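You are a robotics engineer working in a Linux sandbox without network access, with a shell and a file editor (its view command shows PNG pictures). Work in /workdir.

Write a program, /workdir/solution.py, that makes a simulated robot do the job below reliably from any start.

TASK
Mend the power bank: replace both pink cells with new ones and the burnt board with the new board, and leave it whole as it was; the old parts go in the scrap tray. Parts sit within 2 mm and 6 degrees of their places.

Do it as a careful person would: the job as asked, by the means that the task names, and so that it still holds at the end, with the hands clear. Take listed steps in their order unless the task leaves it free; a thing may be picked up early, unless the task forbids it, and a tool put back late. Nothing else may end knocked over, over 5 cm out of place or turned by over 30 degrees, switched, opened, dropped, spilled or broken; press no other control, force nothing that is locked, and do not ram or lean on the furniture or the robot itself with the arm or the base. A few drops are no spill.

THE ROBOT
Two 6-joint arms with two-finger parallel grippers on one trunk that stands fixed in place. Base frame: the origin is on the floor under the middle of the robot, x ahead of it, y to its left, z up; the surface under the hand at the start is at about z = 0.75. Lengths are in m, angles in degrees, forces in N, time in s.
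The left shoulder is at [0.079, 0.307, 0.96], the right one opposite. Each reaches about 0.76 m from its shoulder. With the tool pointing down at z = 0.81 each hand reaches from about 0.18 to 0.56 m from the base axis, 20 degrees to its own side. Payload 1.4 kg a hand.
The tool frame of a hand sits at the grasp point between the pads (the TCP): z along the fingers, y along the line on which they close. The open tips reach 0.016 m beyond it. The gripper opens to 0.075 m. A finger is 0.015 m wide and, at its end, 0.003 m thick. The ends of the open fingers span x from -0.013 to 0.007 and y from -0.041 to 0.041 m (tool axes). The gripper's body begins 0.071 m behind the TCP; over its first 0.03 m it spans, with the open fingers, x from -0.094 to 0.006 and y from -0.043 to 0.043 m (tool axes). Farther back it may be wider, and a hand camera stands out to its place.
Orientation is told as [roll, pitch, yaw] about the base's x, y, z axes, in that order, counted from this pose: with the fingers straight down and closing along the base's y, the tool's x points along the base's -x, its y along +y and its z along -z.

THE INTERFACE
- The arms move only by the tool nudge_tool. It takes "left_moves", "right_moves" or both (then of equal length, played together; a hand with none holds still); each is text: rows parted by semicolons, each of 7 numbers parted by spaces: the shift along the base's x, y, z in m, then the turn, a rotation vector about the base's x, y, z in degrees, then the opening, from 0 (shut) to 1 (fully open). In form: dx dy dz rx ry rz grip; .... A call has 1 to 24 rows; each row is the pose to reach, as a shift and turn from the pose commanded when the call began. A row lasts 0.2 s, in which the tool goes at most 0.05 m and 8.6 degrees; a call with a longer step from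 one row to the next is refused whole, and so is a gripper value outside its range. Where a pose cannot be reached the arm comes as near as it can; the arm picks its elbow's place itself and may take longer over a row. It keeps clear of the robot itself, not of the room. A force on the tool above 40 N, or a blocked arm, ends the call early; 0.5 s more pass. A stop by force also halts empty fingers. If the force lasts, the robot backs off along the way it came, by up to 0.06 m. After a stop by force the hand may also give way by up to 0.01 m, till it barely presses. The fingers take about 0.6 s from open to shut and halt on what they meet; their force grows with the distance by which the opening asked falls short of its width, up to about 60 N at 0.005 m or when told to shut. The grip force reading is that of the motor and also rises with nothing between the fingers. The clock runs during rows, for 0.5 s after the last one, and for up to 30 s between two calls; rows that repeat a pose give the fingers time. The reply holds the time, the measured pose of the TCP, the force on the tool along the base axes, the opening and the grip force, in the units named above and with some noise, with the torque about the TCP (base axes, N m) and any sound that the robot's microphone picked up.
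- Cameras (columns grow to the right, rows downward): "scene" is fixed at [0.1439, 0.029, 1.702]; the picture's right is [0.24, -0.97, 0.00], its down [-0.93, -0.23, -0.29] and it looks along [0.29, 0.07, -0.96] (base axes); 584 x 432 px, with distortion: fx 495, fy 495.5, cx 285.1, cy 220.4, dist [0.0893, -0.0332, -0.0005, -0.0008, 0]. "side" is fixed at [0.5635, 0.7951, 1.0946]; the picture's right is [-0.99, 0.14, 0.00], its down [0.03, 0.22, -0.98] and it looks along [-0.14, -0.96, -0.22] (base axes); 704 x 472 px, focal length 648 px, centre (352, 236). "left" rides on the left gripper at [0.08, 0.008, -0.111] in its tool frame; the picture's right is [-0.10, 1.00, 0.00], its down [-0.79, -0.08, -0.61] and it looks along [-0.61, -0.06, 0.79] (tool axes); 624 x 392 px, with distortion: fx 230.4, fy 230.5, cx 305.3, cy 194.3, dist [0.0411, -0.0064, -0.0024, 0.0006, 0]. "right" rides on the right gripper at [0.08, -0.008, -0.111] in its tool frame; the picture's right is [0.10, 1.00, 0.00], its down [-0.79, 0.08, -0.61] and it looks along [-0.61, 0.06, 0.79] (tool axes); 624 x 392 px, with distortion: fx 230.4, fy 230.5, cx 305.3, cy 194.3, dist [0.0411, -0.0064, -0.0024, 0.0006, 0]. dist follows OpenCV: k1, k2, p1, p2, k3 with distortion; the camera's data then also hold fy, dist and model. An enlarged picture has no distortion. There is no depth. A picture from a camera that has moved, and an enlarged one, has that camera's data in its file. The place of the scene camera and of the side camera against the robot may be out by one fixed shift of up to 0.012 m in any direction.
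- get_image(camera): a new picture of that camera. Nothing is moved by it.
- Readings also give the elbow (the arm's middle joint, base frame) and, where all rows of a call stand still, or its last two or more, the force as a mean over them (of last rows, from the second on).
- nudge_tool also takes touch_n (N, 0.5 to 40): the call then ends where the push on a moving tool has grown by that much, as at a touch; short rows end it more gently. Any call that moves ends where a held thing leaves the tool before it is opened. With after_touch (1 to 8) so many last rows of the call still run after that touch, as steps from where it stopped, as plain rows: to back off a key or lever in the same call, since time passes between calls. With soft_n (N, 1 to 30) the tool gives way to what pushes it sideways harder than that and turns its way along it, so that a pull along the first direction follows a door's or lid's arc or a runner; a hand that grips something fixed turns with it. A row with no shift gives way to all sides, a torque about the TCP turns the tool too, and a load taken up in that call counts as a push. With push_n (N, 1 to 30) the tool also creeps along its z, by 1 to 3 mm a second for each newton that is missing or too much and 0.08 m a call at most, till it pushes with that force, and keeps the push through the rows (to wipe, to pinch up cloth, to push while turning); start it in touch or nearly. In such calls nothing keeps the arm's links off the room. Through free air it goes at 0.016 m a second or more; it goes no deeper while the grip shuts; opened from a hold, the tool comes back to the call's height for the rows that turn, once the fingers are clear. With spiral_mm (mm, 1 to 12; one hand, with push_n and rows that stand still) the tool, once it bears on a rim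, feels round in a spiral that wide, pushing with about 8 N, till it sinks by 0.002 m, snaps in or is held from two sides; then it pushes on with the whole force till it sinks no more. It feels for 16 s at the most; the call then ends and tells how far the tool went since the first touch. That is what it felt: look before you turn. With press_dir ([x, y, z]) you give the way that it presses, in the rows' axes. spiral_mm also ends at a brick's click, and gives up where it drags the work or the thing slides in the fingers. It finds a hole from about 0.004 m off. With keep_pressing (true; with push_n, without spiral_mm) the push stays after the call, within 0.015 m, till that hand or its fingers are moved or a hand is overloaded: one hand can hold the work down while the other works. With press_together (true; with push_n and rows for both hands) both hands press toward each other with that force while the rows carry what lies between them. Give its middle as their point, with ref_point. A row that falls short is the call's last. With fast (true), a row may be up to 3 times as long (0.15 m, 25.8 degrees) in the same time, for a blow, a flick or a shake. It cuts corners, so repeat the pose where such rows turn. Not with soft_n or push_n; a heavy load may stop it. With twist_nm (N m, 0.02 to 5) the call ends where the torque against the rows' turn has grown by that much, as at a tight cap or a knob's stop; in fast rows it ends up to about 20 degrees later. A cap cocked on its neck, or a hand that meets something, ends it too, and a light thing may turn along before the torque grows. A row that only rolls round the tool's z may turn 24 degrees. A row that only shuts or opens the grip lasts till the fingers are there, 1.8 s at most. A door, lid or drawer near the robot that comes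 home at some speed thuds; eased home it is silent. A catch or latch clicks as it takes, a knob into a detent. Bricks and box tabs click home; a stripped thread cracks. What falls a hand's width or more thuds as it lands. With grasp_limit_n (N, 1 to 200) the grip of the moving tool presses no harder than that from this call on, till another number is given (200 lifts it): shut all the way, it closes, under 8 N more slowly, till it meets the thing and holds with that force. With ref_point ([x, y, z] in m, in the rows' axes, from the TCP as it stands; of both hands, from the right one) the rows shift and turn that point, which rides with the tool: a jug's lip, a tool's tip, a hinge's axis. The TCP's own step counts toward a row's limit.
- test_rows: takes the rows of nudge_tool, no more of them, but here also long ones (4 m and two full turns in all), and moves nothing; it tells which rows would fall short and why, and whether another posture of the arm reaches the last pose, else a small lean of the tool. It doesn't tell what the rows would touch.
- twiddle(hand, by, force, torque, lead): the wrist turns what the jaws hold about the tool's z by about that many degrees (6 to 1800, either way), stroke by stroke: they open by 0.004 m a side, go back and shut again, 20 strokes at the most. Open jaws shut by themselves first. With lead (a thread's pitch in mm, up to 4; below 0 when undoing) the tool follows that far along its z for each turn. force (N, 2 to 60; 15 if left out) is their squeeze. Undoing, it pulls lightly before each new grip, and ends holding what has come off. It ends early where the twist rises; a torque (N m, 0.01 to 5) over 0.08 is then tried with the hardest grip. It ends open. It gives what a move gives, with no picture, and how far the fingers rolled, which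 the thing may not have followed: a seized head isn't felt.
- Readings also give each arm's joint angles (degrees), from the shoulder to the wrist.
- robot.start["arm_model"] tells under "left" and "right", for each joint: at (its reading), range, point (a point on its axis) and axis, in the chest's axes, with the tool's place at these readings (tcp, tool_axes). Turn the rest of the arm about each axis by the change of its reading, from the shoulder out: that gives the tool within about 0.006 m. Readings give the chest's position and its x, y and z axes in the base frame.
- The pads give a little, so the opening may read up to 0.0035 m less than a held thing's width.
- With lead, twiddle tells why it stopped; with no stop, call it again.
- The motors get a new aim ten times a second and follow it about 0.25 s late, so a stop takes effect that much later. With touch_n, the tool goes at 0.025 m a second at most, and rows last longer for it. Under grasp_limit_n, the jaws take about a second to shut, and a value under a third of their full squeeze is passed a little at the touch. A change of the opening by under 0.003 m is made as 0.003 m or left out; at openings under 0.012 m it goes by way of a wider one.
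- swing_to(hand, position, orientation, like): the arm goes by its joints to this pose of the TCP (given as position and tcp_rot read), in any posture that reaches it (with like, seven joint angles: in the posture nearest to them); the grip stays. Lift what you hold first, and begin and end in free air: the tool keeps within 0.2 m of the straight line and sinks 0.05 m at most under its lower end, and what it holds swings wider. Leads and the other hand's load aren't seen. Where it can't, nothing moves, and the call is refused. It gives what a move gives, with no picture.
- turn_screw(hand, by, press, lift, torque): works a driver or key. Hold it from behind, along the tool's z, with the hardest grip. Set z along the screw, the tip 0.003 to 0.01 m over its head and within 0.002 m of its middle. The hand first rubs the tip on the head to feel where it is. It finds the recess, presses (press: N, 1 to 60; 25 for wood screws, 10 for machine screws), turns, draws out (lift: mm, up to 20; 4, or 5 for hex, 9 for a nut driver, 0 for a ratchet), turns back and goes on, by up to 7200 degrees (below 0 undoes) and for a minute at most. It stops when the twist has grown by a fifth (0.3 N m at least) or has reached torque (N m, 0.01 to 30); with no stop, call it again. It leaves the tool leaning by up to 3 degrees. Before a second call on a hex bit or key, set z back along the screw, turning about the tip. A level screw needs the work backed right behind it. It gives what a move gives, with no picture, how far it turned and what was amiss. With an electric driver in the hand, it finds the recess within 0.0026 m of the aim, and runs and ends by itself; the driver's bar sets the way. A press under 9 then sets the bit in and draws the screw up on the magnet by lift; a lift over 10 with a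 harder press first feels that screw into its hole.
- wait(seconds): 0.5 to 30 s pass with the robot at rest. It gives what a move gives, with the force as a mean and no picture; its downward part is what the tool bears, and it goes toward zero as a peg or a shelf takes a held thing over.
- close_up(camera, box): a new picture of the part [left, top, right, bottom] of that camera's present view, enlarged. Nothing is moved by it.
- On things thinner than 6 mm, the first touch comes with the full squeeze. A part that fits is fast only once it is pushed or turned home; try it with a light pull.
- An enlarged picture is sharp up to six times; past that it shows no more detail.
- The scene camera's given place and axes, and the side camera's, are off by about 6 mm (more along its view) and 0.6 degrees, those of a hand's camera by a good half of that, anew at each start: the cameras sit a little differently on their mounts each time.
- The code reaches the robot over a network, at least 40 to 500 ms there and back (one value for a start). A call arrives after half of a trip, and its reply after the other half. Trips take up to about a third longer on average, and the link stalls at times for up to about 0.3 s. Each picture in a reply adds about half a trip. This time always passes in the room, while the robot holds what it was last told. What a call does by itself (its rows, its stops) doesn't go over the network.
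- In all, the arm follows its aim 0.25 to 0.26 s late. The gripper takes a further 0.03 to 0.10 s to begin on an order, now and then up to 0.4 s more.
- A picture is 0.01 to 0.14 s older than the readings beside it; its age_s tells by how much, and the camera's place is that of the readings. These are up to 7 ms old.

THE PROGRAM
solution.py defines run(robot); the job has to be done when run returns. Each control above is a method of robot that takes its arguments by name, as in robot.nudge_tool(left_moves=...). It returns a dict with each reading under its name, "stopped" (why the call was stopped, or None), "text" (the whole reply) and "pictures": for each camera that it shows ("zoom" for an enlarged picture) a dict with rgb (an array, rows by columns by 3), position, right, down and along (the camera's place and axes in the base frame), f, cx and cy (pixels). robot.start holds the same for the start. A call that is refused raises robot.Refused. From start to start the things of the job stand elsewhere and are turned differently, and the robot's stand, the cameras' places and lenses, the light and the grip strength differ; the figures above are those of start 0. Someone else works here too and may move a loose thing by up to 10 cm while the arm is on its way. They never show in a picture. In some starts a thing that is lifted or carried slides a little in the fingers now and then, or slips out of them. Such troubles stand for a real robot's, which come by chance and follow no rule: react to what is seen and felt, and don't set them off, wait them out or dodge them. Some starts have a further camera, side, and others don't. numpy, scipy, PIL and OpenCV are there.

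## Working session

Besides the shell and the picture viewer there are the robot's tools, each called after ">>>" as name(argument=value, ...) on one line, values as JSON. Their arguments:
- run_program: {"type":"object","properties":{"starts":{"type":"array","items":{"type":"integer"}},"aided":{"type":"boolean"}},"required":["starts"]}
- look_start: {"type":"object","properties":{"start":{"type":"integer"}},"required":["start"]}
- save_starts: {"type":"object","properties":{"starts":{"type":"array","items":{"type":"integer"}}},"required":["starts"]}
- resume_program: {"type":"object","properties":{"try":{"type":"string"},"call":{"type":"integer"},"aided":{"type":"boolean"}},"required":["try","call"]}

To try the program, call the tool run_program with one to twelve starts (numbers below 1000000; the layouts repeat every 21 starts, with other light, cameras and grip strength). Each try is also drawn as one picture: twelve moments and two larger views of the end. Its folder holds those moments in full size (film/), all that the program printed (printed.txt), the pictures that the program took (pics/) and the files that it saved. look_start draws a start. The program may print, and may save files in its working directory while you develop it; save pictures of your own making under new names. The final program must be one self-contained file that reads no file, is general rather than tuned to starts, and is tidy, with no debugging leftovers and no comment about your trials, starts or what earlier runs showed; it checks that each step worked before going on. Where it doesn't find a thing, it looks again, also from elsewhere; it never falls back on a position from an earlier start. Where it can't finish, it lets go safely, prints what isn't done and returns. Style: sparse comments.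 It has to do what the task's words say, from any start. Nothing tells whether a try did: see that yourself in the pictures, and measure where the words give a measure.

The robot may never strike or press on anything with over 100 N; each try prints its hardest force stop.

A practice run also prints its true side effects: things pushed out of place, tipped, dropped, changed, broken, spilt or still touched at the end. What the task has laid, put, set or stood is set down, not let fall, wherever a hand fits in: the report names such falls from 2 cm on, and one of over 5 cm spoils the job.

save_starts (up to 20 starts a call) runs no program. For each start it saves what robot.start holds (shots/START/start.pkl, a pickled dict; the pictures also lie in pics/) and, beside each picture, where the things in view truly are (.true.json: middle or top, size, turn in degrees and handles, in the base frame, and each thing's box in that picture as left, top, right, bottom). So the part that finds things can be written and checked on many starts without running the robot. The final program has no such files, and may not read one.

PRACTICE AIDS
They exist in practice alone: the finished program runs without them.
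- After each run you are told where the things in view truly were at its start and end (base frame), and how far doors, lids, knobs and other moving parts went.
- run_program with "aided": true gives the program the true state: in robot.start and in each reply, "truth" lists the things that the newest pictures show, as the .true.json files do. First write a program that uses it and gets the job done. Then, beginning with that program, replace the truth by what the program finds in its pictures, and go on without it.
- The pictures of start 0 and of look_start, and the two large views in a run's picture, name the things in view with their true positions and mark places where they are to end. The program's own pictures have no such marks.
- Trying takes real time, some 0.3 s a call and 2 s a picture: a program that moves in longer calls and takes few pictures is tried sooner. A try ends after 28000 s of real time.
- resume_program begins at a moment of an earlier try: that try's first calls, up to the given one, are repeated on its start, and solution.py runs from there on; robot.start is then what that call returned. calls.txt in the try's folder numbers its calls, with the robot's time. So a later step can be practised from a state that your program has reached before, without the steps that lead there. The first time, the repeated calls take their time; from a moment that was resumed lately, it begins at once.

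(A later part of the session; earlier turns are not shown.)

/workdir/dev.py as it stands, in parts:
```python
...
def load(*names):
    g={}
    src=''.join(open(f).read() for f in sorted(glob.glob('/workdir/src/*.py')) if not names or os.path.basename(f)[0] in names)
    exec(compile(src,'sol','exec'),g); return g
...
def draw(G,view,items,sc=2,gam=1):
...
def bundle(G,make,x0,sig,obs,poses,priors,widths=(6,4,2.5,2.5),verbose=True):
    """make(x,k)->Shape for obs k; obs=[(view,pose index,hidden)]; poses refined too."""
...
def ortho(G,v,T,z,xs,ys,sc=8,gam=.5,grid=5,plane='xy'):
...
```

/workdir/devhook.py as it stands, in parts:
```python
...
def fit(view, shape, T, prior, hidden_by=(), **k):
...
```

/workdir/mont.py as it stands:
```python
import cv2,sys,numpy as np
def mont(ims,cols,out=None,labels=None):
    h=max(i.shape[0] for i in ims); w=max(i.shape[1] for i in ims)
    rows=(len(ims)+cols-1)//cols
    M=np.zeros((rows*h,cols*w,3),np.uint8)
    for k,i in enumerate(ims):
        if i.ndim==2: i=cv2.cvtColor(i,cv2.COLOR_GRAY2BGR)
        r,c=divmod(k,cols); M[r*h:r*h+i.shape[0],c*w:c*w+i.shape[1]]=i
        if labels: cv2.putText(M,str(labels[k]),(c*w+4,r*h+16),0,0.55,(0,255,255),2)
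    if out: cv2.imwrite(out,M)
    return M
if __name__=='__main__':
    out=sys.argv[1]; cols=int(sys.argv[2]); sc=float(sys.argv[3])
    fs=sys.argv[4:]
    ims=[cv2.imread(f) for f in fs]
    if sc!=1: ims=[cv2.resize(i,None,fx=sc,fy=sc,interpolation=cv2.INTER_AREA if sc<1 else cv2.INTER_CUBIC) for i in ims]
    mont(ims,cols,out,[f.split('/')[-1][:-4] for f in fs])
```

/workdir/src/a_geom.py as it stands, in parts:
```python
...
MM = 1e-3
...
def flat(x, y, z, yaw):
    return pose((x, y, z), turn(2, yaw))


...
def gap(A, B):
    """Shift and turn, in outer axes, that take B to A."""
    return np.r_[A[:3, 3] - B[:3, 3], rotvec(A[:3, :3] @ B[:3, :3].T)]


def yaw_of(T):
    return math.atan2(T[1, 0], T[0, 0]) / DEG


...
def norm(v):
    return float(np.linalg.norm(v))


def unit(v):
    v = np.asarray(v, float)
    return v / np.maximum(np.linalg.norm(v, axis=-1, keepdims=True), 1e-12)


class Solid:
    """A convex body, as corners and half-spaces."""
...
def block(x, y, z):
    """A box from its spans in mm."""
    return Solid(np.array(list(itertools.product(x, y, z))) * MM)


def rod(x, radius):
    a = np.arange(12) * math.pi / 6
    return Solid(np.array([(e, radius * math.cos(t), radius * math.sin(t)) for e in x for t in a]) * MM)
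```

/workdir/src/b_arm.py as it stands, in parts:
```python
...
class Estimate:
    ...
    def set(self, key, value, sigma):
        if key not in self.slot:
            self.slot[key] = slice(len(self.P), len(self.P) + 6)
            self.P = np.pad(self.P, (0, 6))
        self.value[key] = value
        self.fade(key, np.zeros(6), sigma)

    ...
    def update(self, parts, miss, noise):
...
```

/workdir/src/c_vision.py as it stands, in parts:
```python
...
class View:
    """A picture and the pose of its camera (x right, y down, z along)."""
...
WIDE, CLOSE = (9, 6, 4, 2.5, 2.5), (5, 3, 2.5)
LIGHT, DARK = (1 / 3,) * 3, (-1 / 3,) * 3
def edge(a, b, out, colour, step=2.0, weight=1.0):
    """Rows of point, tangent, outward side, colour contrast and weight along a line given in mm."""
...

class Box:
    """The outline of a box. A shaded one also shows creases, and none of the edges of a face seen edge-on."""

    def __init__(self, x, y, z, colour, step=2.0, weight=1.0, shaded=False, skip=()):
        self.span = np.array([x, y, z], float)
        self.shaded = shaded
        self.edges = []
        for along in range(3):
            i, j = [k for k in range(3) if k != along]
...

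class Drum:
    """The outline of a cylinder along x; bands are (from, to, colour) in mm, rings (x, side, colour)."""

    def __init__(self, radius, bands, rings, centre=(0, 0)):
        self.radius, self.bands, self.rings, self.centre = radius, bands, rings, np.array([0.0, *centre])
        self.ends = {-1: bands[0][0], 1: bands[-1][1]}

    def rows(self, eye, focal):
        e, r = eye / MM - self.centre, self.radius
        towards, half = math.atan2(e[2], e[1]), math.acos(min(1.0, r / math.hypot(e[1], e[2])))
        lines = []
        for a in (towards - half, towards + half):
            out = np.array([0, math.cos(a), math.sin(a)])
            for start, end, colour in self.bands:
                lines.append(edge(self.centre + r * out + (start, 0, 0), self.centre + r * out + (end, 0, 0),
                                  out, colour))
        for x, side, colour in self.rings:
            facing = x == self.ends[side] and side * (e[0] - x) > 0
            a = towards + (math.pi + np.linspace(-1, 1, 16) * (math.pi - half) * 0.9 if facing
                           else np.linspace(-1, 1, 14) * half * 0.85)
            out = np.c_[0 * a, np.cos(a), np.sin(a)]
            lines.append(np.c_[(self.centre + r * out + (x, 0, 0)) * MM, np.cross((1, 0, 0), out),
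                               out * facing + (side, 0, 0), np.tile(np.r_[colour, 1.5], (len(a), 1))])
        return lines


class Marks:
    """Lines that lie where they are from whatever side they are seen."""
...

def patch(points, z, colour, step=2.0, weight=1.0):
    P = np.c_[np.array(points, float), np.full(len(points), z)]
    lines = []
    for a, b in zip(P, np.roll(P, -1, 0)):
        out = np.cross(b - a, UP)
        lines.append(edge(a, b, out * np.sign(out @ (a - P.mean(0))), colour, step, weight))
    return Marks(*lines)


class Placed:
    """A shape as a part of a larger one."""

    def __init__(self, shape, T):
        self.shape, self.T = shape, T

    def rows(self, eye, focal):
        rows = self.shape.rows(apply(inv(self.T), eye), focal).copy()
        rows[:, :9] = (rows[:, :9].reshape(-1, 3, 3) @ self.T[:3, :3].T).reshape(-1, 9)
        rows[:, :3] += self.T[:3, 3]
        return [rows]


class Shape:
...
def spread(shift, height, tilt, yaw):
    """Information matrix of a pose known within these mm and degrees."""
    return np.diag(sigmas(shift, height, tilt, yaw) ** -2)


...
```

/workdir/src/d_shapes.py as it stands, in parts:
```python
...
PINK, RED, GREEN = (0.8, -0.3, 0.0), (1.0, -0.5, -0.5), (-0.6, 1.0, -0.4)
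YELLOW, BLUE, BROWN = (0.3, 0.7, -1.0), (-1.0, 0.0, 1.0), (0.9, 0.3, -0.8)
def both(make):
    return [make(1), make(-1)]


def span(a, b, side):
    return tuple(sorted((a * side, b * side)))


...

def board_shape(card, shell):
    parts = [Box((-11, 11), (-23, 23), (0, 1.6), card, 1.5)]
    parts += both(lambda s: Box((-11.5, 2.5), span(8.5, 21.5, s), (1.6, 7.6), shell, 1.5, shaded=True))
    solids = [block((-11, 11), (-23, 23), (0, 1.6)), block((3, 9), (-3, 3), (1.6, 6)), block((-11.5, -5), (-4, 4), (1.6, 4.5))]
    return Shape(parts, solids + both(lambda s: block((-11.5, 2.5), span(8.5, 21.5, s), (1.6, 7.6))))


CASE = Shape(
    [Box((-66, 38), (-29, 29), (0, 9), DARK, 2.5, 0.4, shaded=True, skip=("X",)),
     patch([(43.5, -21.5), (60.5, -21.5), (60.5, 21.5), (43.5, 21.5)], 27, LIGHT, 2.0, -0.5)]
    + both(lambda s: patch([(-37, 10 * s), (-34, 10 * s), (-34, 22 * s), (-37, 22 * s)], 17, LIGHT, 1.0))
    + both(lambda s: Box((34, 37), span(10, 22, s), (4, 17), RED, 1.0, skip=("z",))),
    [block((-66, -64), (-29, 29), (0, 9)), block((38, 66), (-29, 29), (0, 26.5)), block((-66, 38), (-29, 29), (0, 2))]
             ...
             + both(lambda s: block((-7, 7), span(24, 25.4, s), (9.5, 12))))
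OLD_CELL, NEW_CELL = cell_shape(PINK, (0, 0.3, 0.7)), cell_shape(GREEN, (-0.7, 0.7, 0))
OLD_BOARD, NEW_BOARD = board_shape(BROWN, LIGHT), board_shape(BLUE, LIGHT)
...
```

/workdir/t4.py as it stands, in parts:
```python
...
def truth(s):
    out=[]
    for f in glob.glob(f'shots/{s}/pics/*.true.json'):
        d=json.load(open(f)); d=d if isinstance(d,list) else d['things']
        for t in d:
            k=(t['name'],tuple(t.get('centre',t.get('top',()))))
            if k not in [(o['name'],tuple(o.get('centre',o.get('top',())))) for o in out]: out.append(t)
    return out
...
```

View /workdir/v/a.png

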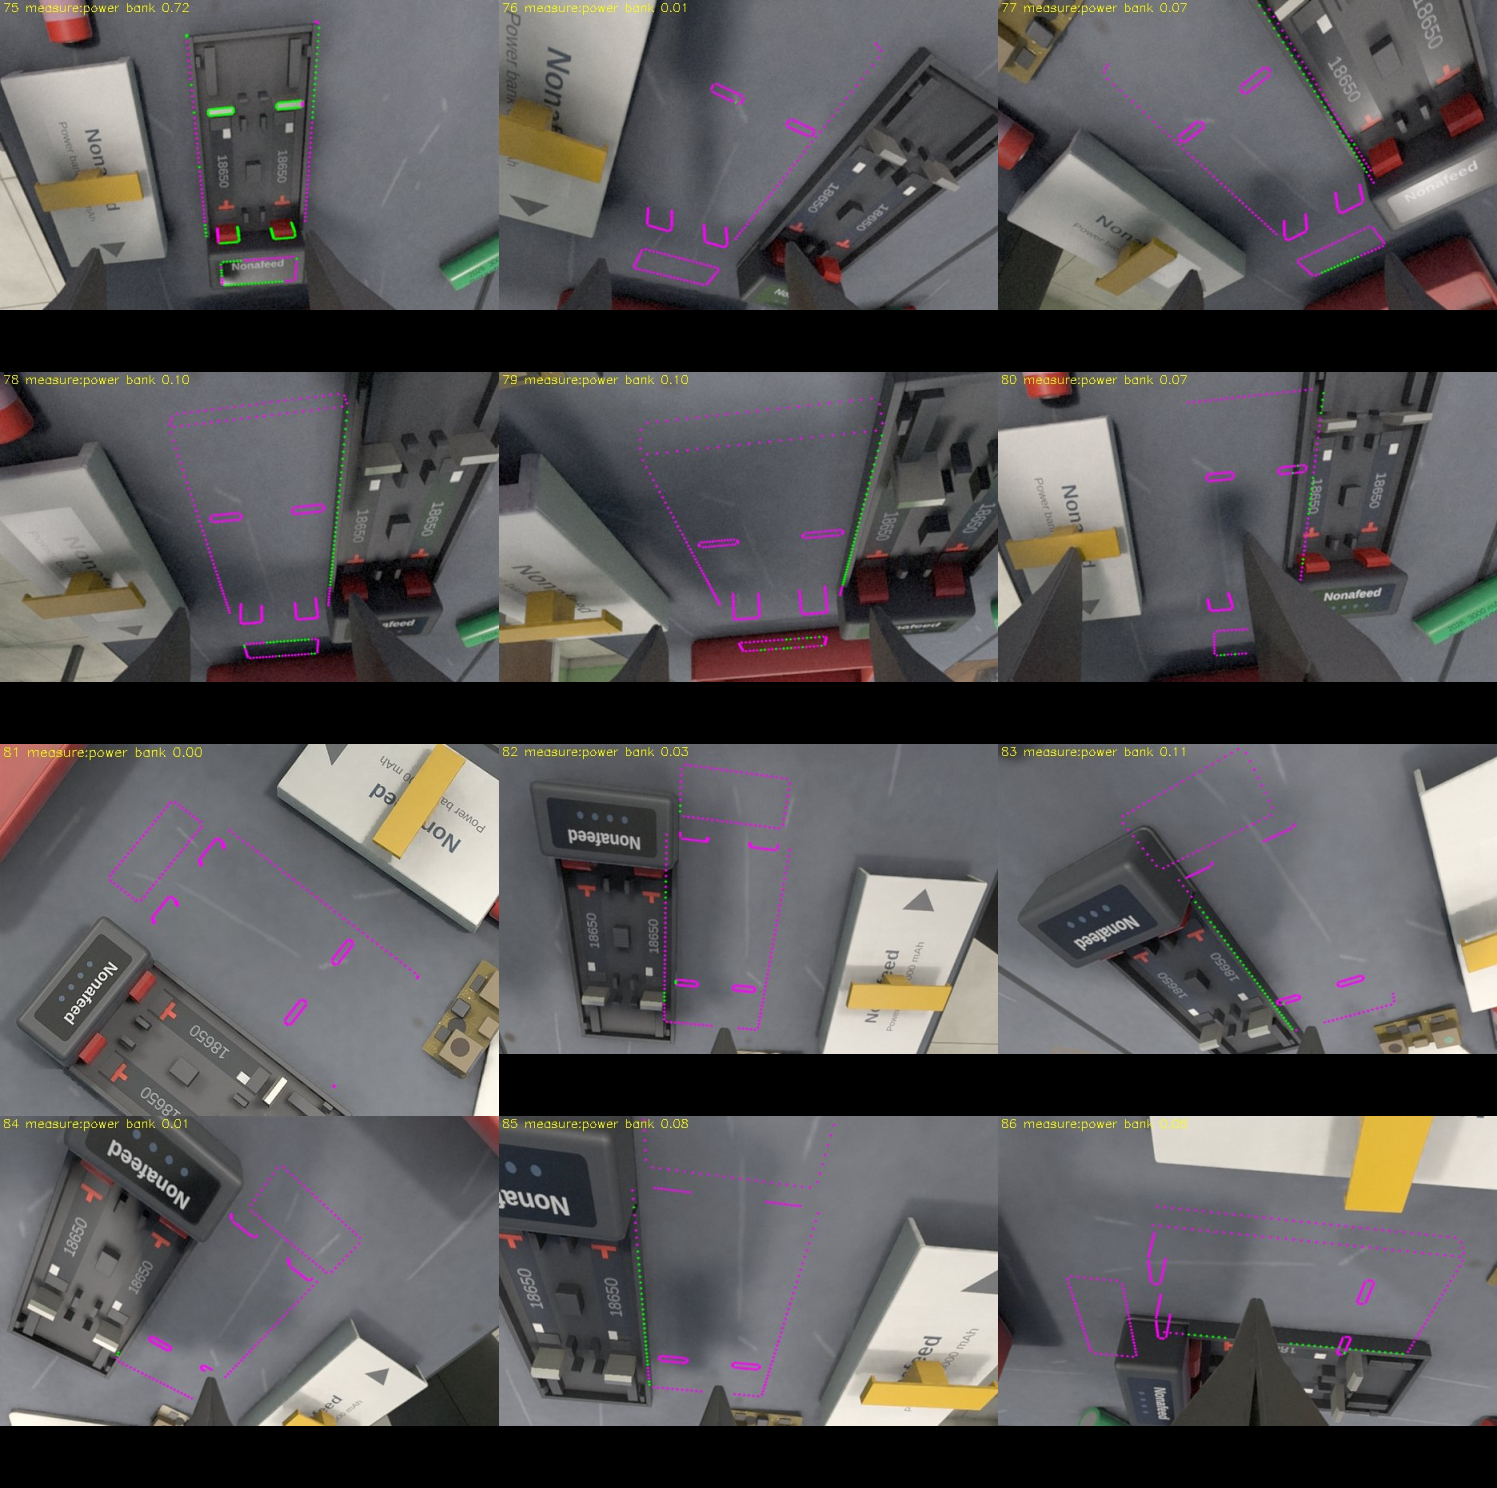

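```bash
cd /workdir && cat > r1.py <<'E'
from dev import *
G=load(); globals().update({k:G[k] for k in G if not k.startswith('__')})
def F(i,run='019_start9'):
    d=pickle.load(open(f'runs/{run}/f{i:04d}.pkl','rb')); d['v']=View(d['pic']); d['h']=[Solid(*s) for s in d['hid']]; return d
if __name__=='__main__':
    d=F(75); T75=d['T']; print(T75[:3,3],yaw_of(T75))
    new=flat(T75[0,3]+.062,T75[1,3]+.007,.75,yaw_of(T75)-2)
    ims=[];out={}
    for i in range(75,87):
        d=F(i); T=T75 if i==75 else new
        r=fit(d['v'],CASE,T,spread(4,2,1,3),d['h'][:10],reach=.008,swing=4,rounds=WIDE); print(i,r.share,r.count,gap(r.T,T)*1e3)
        out[i]=r.T
        if i in(75,77,81,82,84,85): ims.append(ortho(G,d['v'],r.T,3,(-70,70),(-32,32),6,.6))
    pickle.dump(out,open('r1.pkl','wb'))
    mont(ims,2,'v/a.png')
E
python3 r1.py
```

```text
[ 0.42 -0.07  0.75] -95.48520503634283
75 0.7773512476007678 181 [-0.06  1.17  2.24 19.93 -4.68 -1.11]
76 0.2533548040794418 75 [ 6.2  -3.61  1.04 -9.48 13.04 29.88]
77 0.7777777777777778 122 [-0.35  0.79  4.81 23.3   6.45 27.73]
78 0.8145695364238411 133 [  0.52   1.67   1.78   4.93 -11.45  45.05]
79 0.7858072916666666 188 [ 0.74  3.72  2.51  0.13 -6.95 41.02]
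80 0.7634625062908907 206 [-6.41  6.62 -6.79 26.29 10.79 30.98]
81 0.7515451174289245 162 [  2.02   0.94   5.85 -25.38 -13.94  43.65]
82 0.6886336154776301 159 [ -2.49   3.81   2.48 -12.12  -5.94  31.29]
83 0.8058727569331159 180 [  2.44   6.98  -0.33 -15.01  -6.99  17.71]
84 0.849740932642487 190 [-3.51  4.38  2.83 -1.97 -6.18 31.36]
85 0.6008492569002123 92 [ 0.11  3.04  0.19 -3.06 -6.92 18.5 ]
86 0.5189295039164491 147 [ 5.05 -0.45  0.28 -4.74 -8.99 25.35]
```

View /workdir/v/a.png

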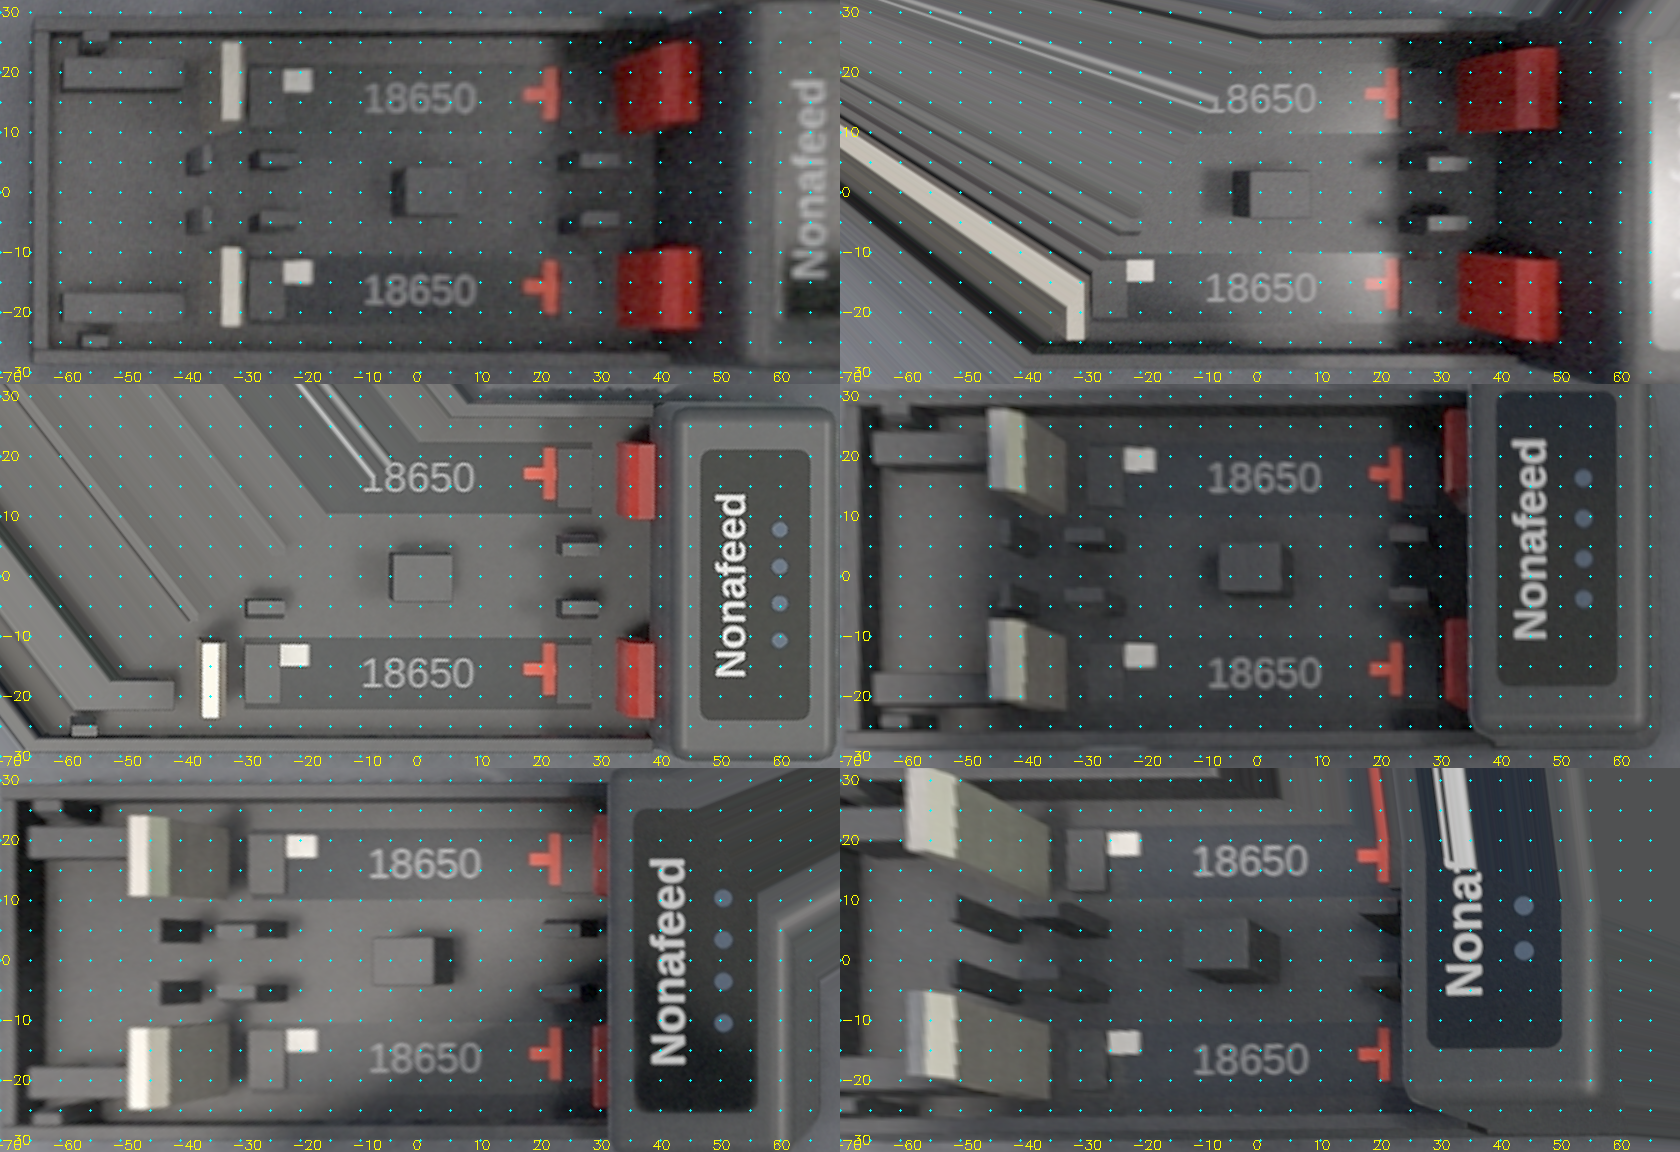

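```bash
cd /workdir && cat > r2.py <<'E'
from r1 import *
ims=[]
for i in (37,38,47,49,46,36):
    d=F(i); im=(255*(d['v'].rgb[:,:,::-1]/255)**.7).astype(np.uint8); ims.append(cv2.resize(im,None,fx=1.3,fy=1.3,interpolation=cv2.INTER_CUBIC))
mont(ims,2,'v/a.png')
E
python3 r2.py; python3 - <<'E'
import sys; sys.path.insert(0,'/workdir')
import os; os.chdir('/workdir')
from t4 import *
for t in truth(9): print(t)
E
```

```text
{'name': 'power bank case', 'centre': [0.412, -0.057, 0.763], 'size': [0.132, 0.058, 0.027], 'yaw': -92.0, 'tilt': 0, 'foot_top_z': [0.75, 0.777], 'box': [261, 320, 322, 383]}
{'name': 'new board', 'centre': [0.439, 0.094, 0.766], 'size': [0.022, 0.046, 0.008], 'yaw': -70.0, 'tilt': 0, 'foot_top_z': [0.762, 0.77], 'box': [227, 396, 280, 418]}
{'name': 'new green cell', 'centre': [0.559, -0.13, 0.759], 'size': [0.065, 0.018, 0.018], 'yaw': 34.0, 'tilt': 0, 'foot_top_z': [0.75, 0.768], 'box': [155, 320, 209, 343]}
{'name': 'new green cell', 'centre': [0.282, 0.107, 0.759], 'size': [0.065, 0.018, 0.018], 'yaw': -116.0, 'tilt': 158, 'foot_top_z': [0.747, 0.771], 'box': [400, 395, 441, 442]}
{'name': 'white power bank lid', 'centre': [0.412, -0.043, 0.768], 'size': [0.104, 0.058, 0.018], 'yaw': -92.0, 'tilt': 0, 'foot_top_z': [0.759, 0.777], 'box': [260, 327, 321, 375]}
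{'name': 'burnt board', 'centre': [0.413, -0.006, 0.763], 'size': [0.022, 0.046, 0.008], 'yaw': -92.0, 'tilt': 0, 'foot_top_z': [0.759, 0.767], 'box': [267, 367, 309, 373]}
{'name': 'scrap tray', 'top': [0.405, -0.215, 0.754], 'size': [0.092, 0.116], 'yaw': -90.0}
{'name': 'red scrap tray', 'centre': [0.405, -0.215, 0.765], 'size': [0.1, 0.125, 0.03], 'yaw': -90.0, 'tilt': 0, 'foot_top_z': [0.75, 0.78], 'box': [258, 286, 351, 327]}
{'name': 'white spares tray', 'centre': [0.414, 0.128, 0.756], 'size': [0.13, 0.13, 0.013], 'yaw': -70.0, 'tilt': 0, 'foot_top_z': [0.75, 0.763], 'box': [194, 395, 370, 472]}
{'name': 'large water bottle', 'centre': [0.638, -0.371, 0.907], 'size': [0.086, 0.083, 0.315], 'yaw': -50.0, 'tilt': 0, 'foot_top_z': [0.75, 1.065], 'box': [134, 97, 196, 292]}
{'name': 'blue bottle cap', 'centre': [0.638, -0.371, 1.061], 'size': [0.034, 0.034, 0.014], 'yaw': -50.0, 'tilt': 0, 'foot_top_z': [1.054, 1.068], 'box': [147, 88, 171, 98]}
{'name': 'warmer switch', 'centre': [0.587, 0.064, 0.783], 'handles': [[0.584, 0.064, 0.783]], 'moves': 'slides', 'axis': [0.0, -1.0, 0.0], 'now': -0.0, 'shut_open': [0.0, 0.016], 'box': [95, 367, 115, 384]}
```

View /workdir/v/a.png

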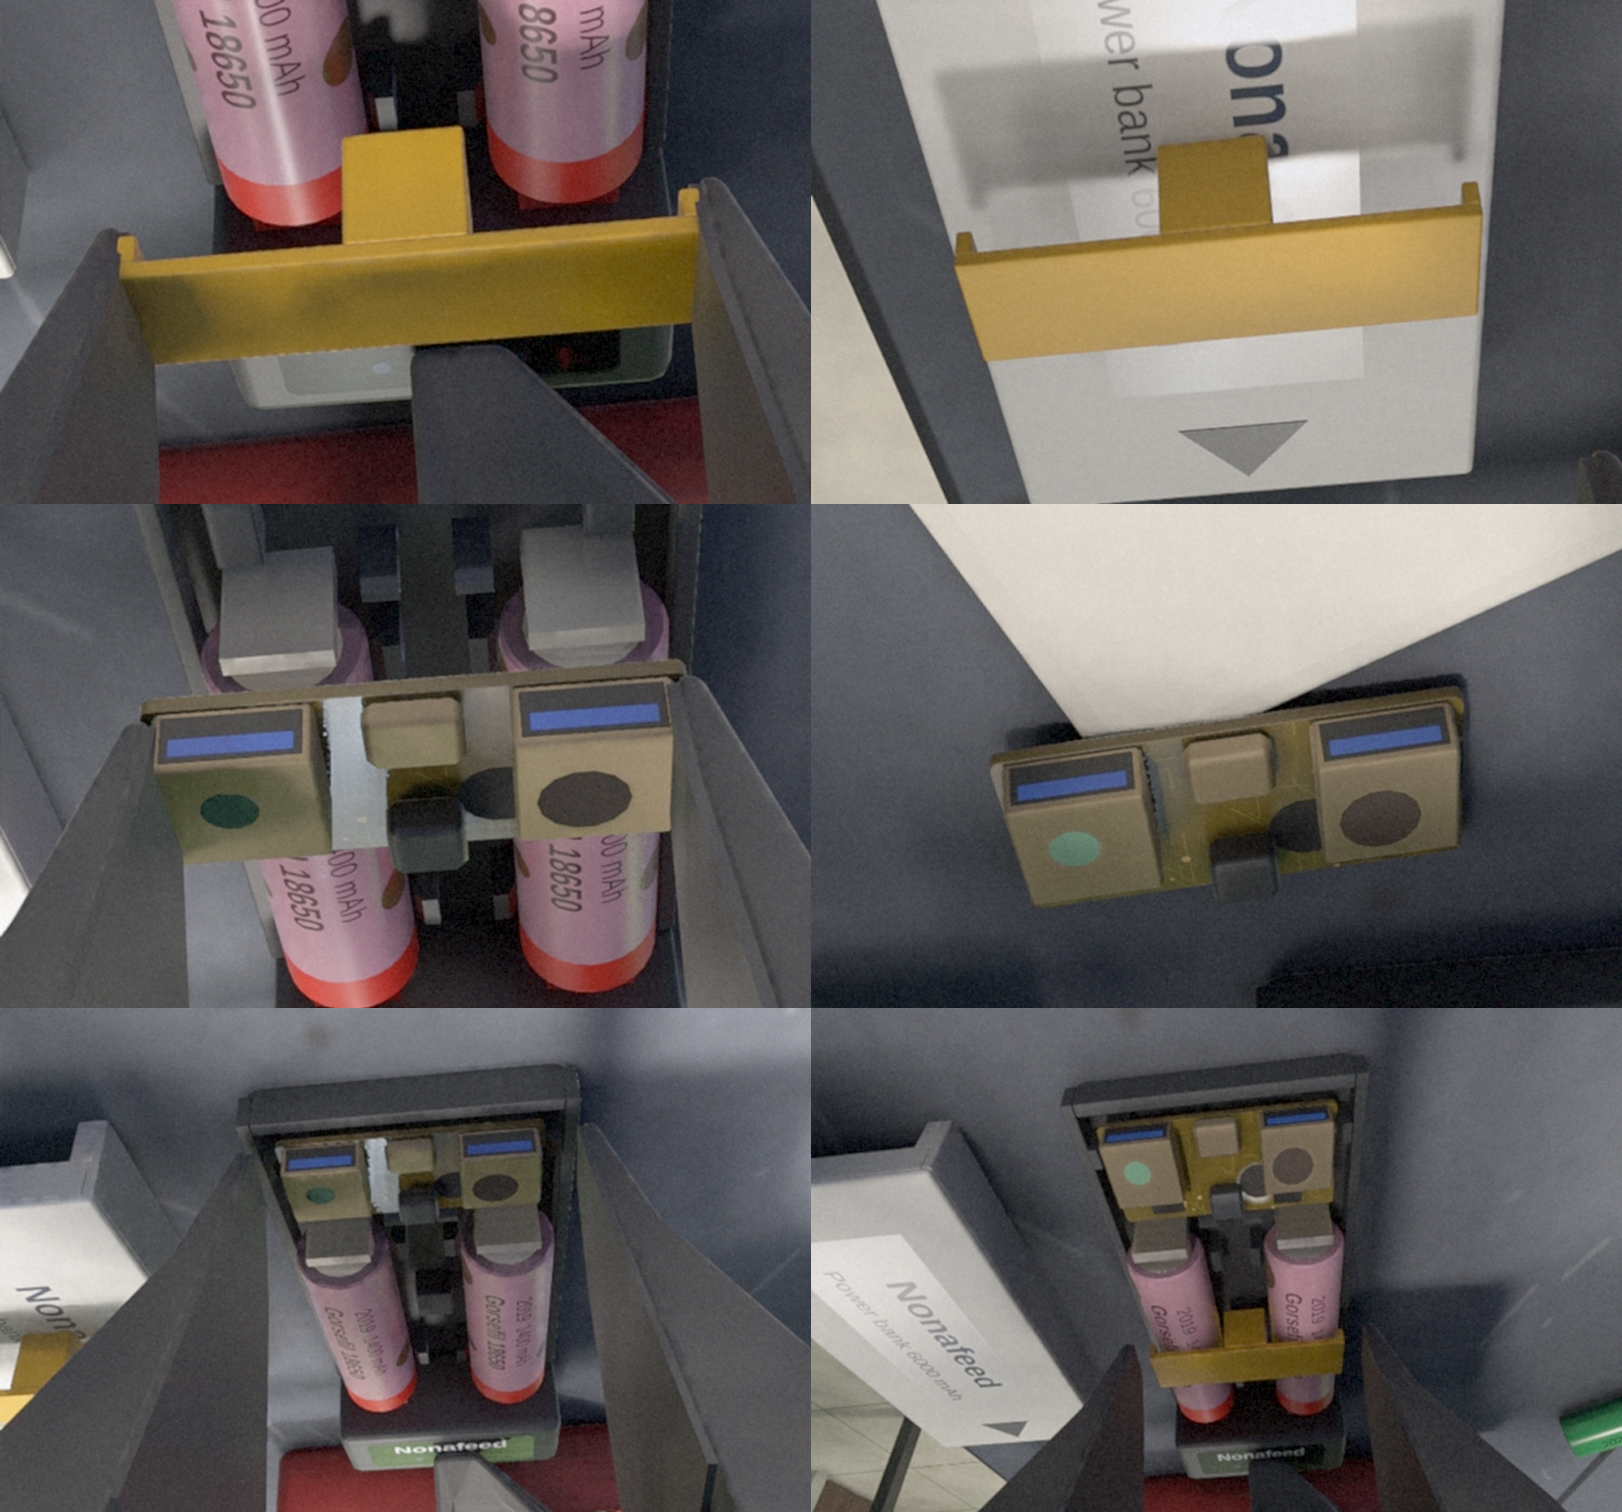

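```bash
cd /workdir && python3 - <<'E'
import re
s=open('src/c_vision.py').read()
a=s.index('class Box:'); b=s.index('class Drum:')
new='''class Facets:
    """The outline of a convex solid. A shaded one also shows creases, and no edge of a face seen edge-on."""

    def __init__(self, solid, colour, step=2.0, weight=1.0, shaded=False, skip=()):
        self.shaded, self.middle = shaded, solid.corners.mean(0)
        on = np.abs(solid.corners @ solid.planes[:, :3].T + solid.planes[:, 3]) < 0.01 * MM
        names = ["xXyYzZ"[2 * np.abs(n).argmax() + (n.sum() > 0)] if np.abs(n).max() > 0.99 else ""
                 for n in solid.planes[:, :3]]
        self.edges = []
        for pair in itertools.combinations(range(len(names)), 2):
            ends = solid.corners[on[:, pair].all(1)] / MM
            if len(ends) < 2 or any(set(word) <= {names[i] for i in pair} for word in skip):
                continue
            planes, along = solid.planes[list(pair)], unit(ends[-1] - ends[0])
            depths = [np.linalg.norm(np.cross(solid.corners[on[:, i]] - ends[0] * MM, along), axis=1).max() for i in pair]
            line = ends[0], ends[-1], planes[:, :3].sum(0)
            self.edges.append((planes, np.array(depths), edge(*line, colour, step, weight),
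                               edge(*line, LIGHT, step, -0.5 * weight)))

    def rows(self, eye, focal):
        scale = focal / np.square(eye - self.middle).sum()
        lines = []
        for planes, depths, outline, crease in self.edges:
            widths = (planes[:, :3] @ eye + planes[:, 3]) * depths * scale
            if self.shaded and any(1 < w < 4 for w in widths):
                continue
            if (widths[0] > 0) != (widths[1] > 0):
                lines.append(outline)
            elif self.shaded and widths.min() > 1:
                lines.append(crease)
        return lines


'''
s=s[:a]+new+s[b:]
a=s.index('def patch('); b=s.index('class Placed')
s=s[:a]+'''def patch(points, colour, step=2.0, weight=1.0):
    """The border of a flat convex mark, from its corners in mm."""
    P = np.array(points, float)
    lines = []
    for a, b in zip(P, np.roll(P, -1, 0)):
        out, along = a - P.mean(0), unit(b - a)
        lines.append(edge(a, b, out - (out @ along) * along, colour, step, weight))
    return Marks(*lines)


def oblong(x, y, z):
    return [(x[0], y[0], z), (x[1], y[0], z), (x[1], y[1], z), (x[0], y[1], z)]


'''+s[b:]
open('src/c_vision.py','w').write(s)
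s=open('src/a_geom.py').read()
s=s.replace('''def rod(x''','''def prism(profile, y):
    return Solid(np.array([(x, side, z) for x, z in profile for side in y]) * MM)


def rod(x''')
open('src/a_geom.py','w').write(s)
s=open('src/d_shapes.py').read()
a=s.index('def board_shape'); b=s.index('OLD_CELL, NEW')
s=s[:a]+'''def board_shape(card, shell, p=(11, 23, 1.6, -11.5, 2.5, 8.5, 21.5, 7.6, 10, 20, 4.5, 6.2)):
    plate = block((-p[0], p[0]), (-p[1], p[1]), (0, p[2]))
    shells = both(lambda s: block(p[3:5], span(p[5], p[6], s), (p[2], p[7])))
    parts = [Facets(plate, card, 1.5)] + [Facets(solid, shell, 1.5, shaded=True, skip=("z",)) for solid in shells]
    parts += both(lambda s: patch([(p[3], p[8] * s, p[10]), (p[3], p[9] * s, p[10]), (p[3], p[9] * s, p[11]), (p[3], p[8] * s, p[11])], BLUE, 1.5))
    return Shape(parts, [plate, block((3, 9), (-3, 3), (1.6, 6)), block((-11.5, -5), (-4, 4), (1.6, 4.5))] + shells)


def case_shape(p=(33.3, 36.3, 6, 17, 1.5, 2, -23.5, -19, 0.7, 4.3, 2.3, 20.8, 22.8, 4.3, 17.5, 1, 43.5, 60.5, 21.5, 27, 9, -66, 29)):
    profile = np.array([(p[0], 2), (p[1], 2), (p[1], p[3]), (p[0] + p[4], p[3]), (p[0], p[3] - p[5])])
    parts = [Facets(block((p[21], 38), (-p[22], p[22]), (0, p[20])), DARK, 2.5, 0.4, shaded=True, skip=("X",)),
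             patch(oblong(p[16:18], (-p[18], p[18]), p[19]), LIGHT, 2.0, -0.5)]
    solids = [block((-66, -64), (-29, 29), (0, 9)), block((-66, 38), (-29, 29), (0, 2)),
              prism([(38, 0), (66, 0), (66, 24), (63, 26.8), (41, 26.8), (38, 24)], (-28.5, 28.5))]
    for y in (16, -16):
        plus, minus = (prism(profile * (s, 1), (y - p[2], y + p[2])) for s in (1, -1))
        solids += [plus, minus, block((-66, 38), span(27, 29, y / 16), (0, 9))]
        parts += [Facets(plus, RED, 1.0, skip=("z",)), Facets(minus, LIGHT, 1.0, skip=("z",)),
                  patch(oblong(p[6:8], (y + p[8], y + p[9]), p[10]), LIGHT, 1.0),
                  Marks(edge((p[12], y - p[13], p[10]), (p[12], y + p[13], p[10]), (1, 0, 0), RED, 1.0),
                        *both(lambda s: edge((p[11], y + s * p[13], p[10]), (p[12], y + s * p[13], p[10]), (0, s, 0), RED, 1.0)),
                        *both(lambda s: edge((p[11], y + s * p[13], p[10]), (p[11], y + s * p[15], p[10]), (-1, 0, 0), RED, 1.0)),
                        *both(lambda s: edge((p[14], y + s * p[15], p[10]), (p[11], y + s * p[15], p[10]), (0, s, 0), RED, 1.0)))]
    return Shape(parts, solids)


def clip_shape(p=(7, 25.4, 12, 14, 5, 5.5, 24, 9.5)):
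    plate, stem = block((-p[0], p[0]), (-p[1], p[1]), p[2:4]), block((-p[4], p[4]), (-p[5], p[5]), (0, p[2]))
    lips = both(lambda s: block((-p[0], p[0]), span(p[6], p[1], s), (p[7], p[2])))
    return Shape([Facets(plate, YELLOW, 1.5)] + [Facets(solid, YELLOW, 1.5, skip=("Z",)) for solid in [stem] + lips],
                 [plate, stem] + lips)


def lid_shape(p=(52, 29, 18, 37, 48, 6.5)):
    body = block((-p[0], p[0]), (-p[1], p[1]), (0, p[2]))
    return Shape([Facets(body, LIGHT, shaded=True, skip=("xz", "Xz")),
                  patch([(p[3], -p[5], p[2]), (p[3], p[5], p[2]), (p[4], 0, p[2])], DARK, 1.5)], [body])


CASE, CLIP, LID = case_shape(), clip_shape(), lid_shape()
'''+s[b:]
open('src/d_shapes.py','w').write(s)
E
cat > r3.py <<'E'
from r1 import *
import inspect
out=pickle.load(open('r1.pkl','rb'))
ids=[75,77,78,79,80,81,82,83,84,85,86]
D=[F(i) for i in ids]
x0=np.array(case_shape.__defaults__[0],float); sig=np.ones(len(x0))*1.5
poses=[fit(d['v'],CASE,out[i],spread(4,3,1,3),d['h'][:10],rounds=WIDE).T for i,d in zip(ids,D)]
x,sd,poses=bundle(G,lambda x,k:case_shape(tuple(x)),x0,sig,[(d['v'],j,d['h'][:10]) for j,d in enumerate(D)],poses,[spread(5,3,.7,3)]*len(D),widths=(6,4,3,2.5,2.5,2.5))
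print(np.c_[np.arange(len(x)),x0,x,sd])
sh=case_shape(tuple(x))
mont([draw(G,d['v'],[(sh,T,d['h'][:10])],1,.6) for d,T in zip(D,poses)][:9],3,'v/a.png')
E
time python3 r3.py
```

```text
w 6 median miss 0.69 3294
w 4 median miss 0.52 3133
w 3 median miss 0.39 2739
w 2.5 median miss 0.35 2758
w 2.5 median miss 0.32 2732
w 2.5 median miss 0.27 2670
[[  0.    33.3   32.71   0.06]
 [  1.    36.3   36.63   0.06]
 [  2.     6.     5.89   0.02]
 [  3.    17.    17.26   0.13]
 [  4.     1.5    1.37   0.2 ]
 [  5.     2.     2.02   0.18]
 [  6.   -23.5  -22.55   0.08]
 [  7.   -19.   -17.87   0.08]
 [  8.     0.7    0.87   0.06]
 [  9.     4.3    4.53   0.06]
 [ 10.     2.3    2.82   0.13]
 [ 11.    20.8   20.62   0.06]
 [ 12.    22.8   22.65   0.06]
 [ 13.     4.3    4.43   0.08]
 [ 14.    17.5   17.5    1.5 ]
 [ 15.     1.     1.13   0.06]
 [ 16.    43.5   42.75   0.08]
 [ 17.    60.5   60.36   0.09]
 [ 18.    21.5   21.53   0.05]
 [ 19.    27.    26.24   0.14]
 [ 20.     9.     8.04   0.09]
 [ 21.   -66.   -65.     0.25]
 [ 22.    29.    28.59   0.06]]
real	0m19.013s
user	0m25.512s
sys	0m0.188s
```

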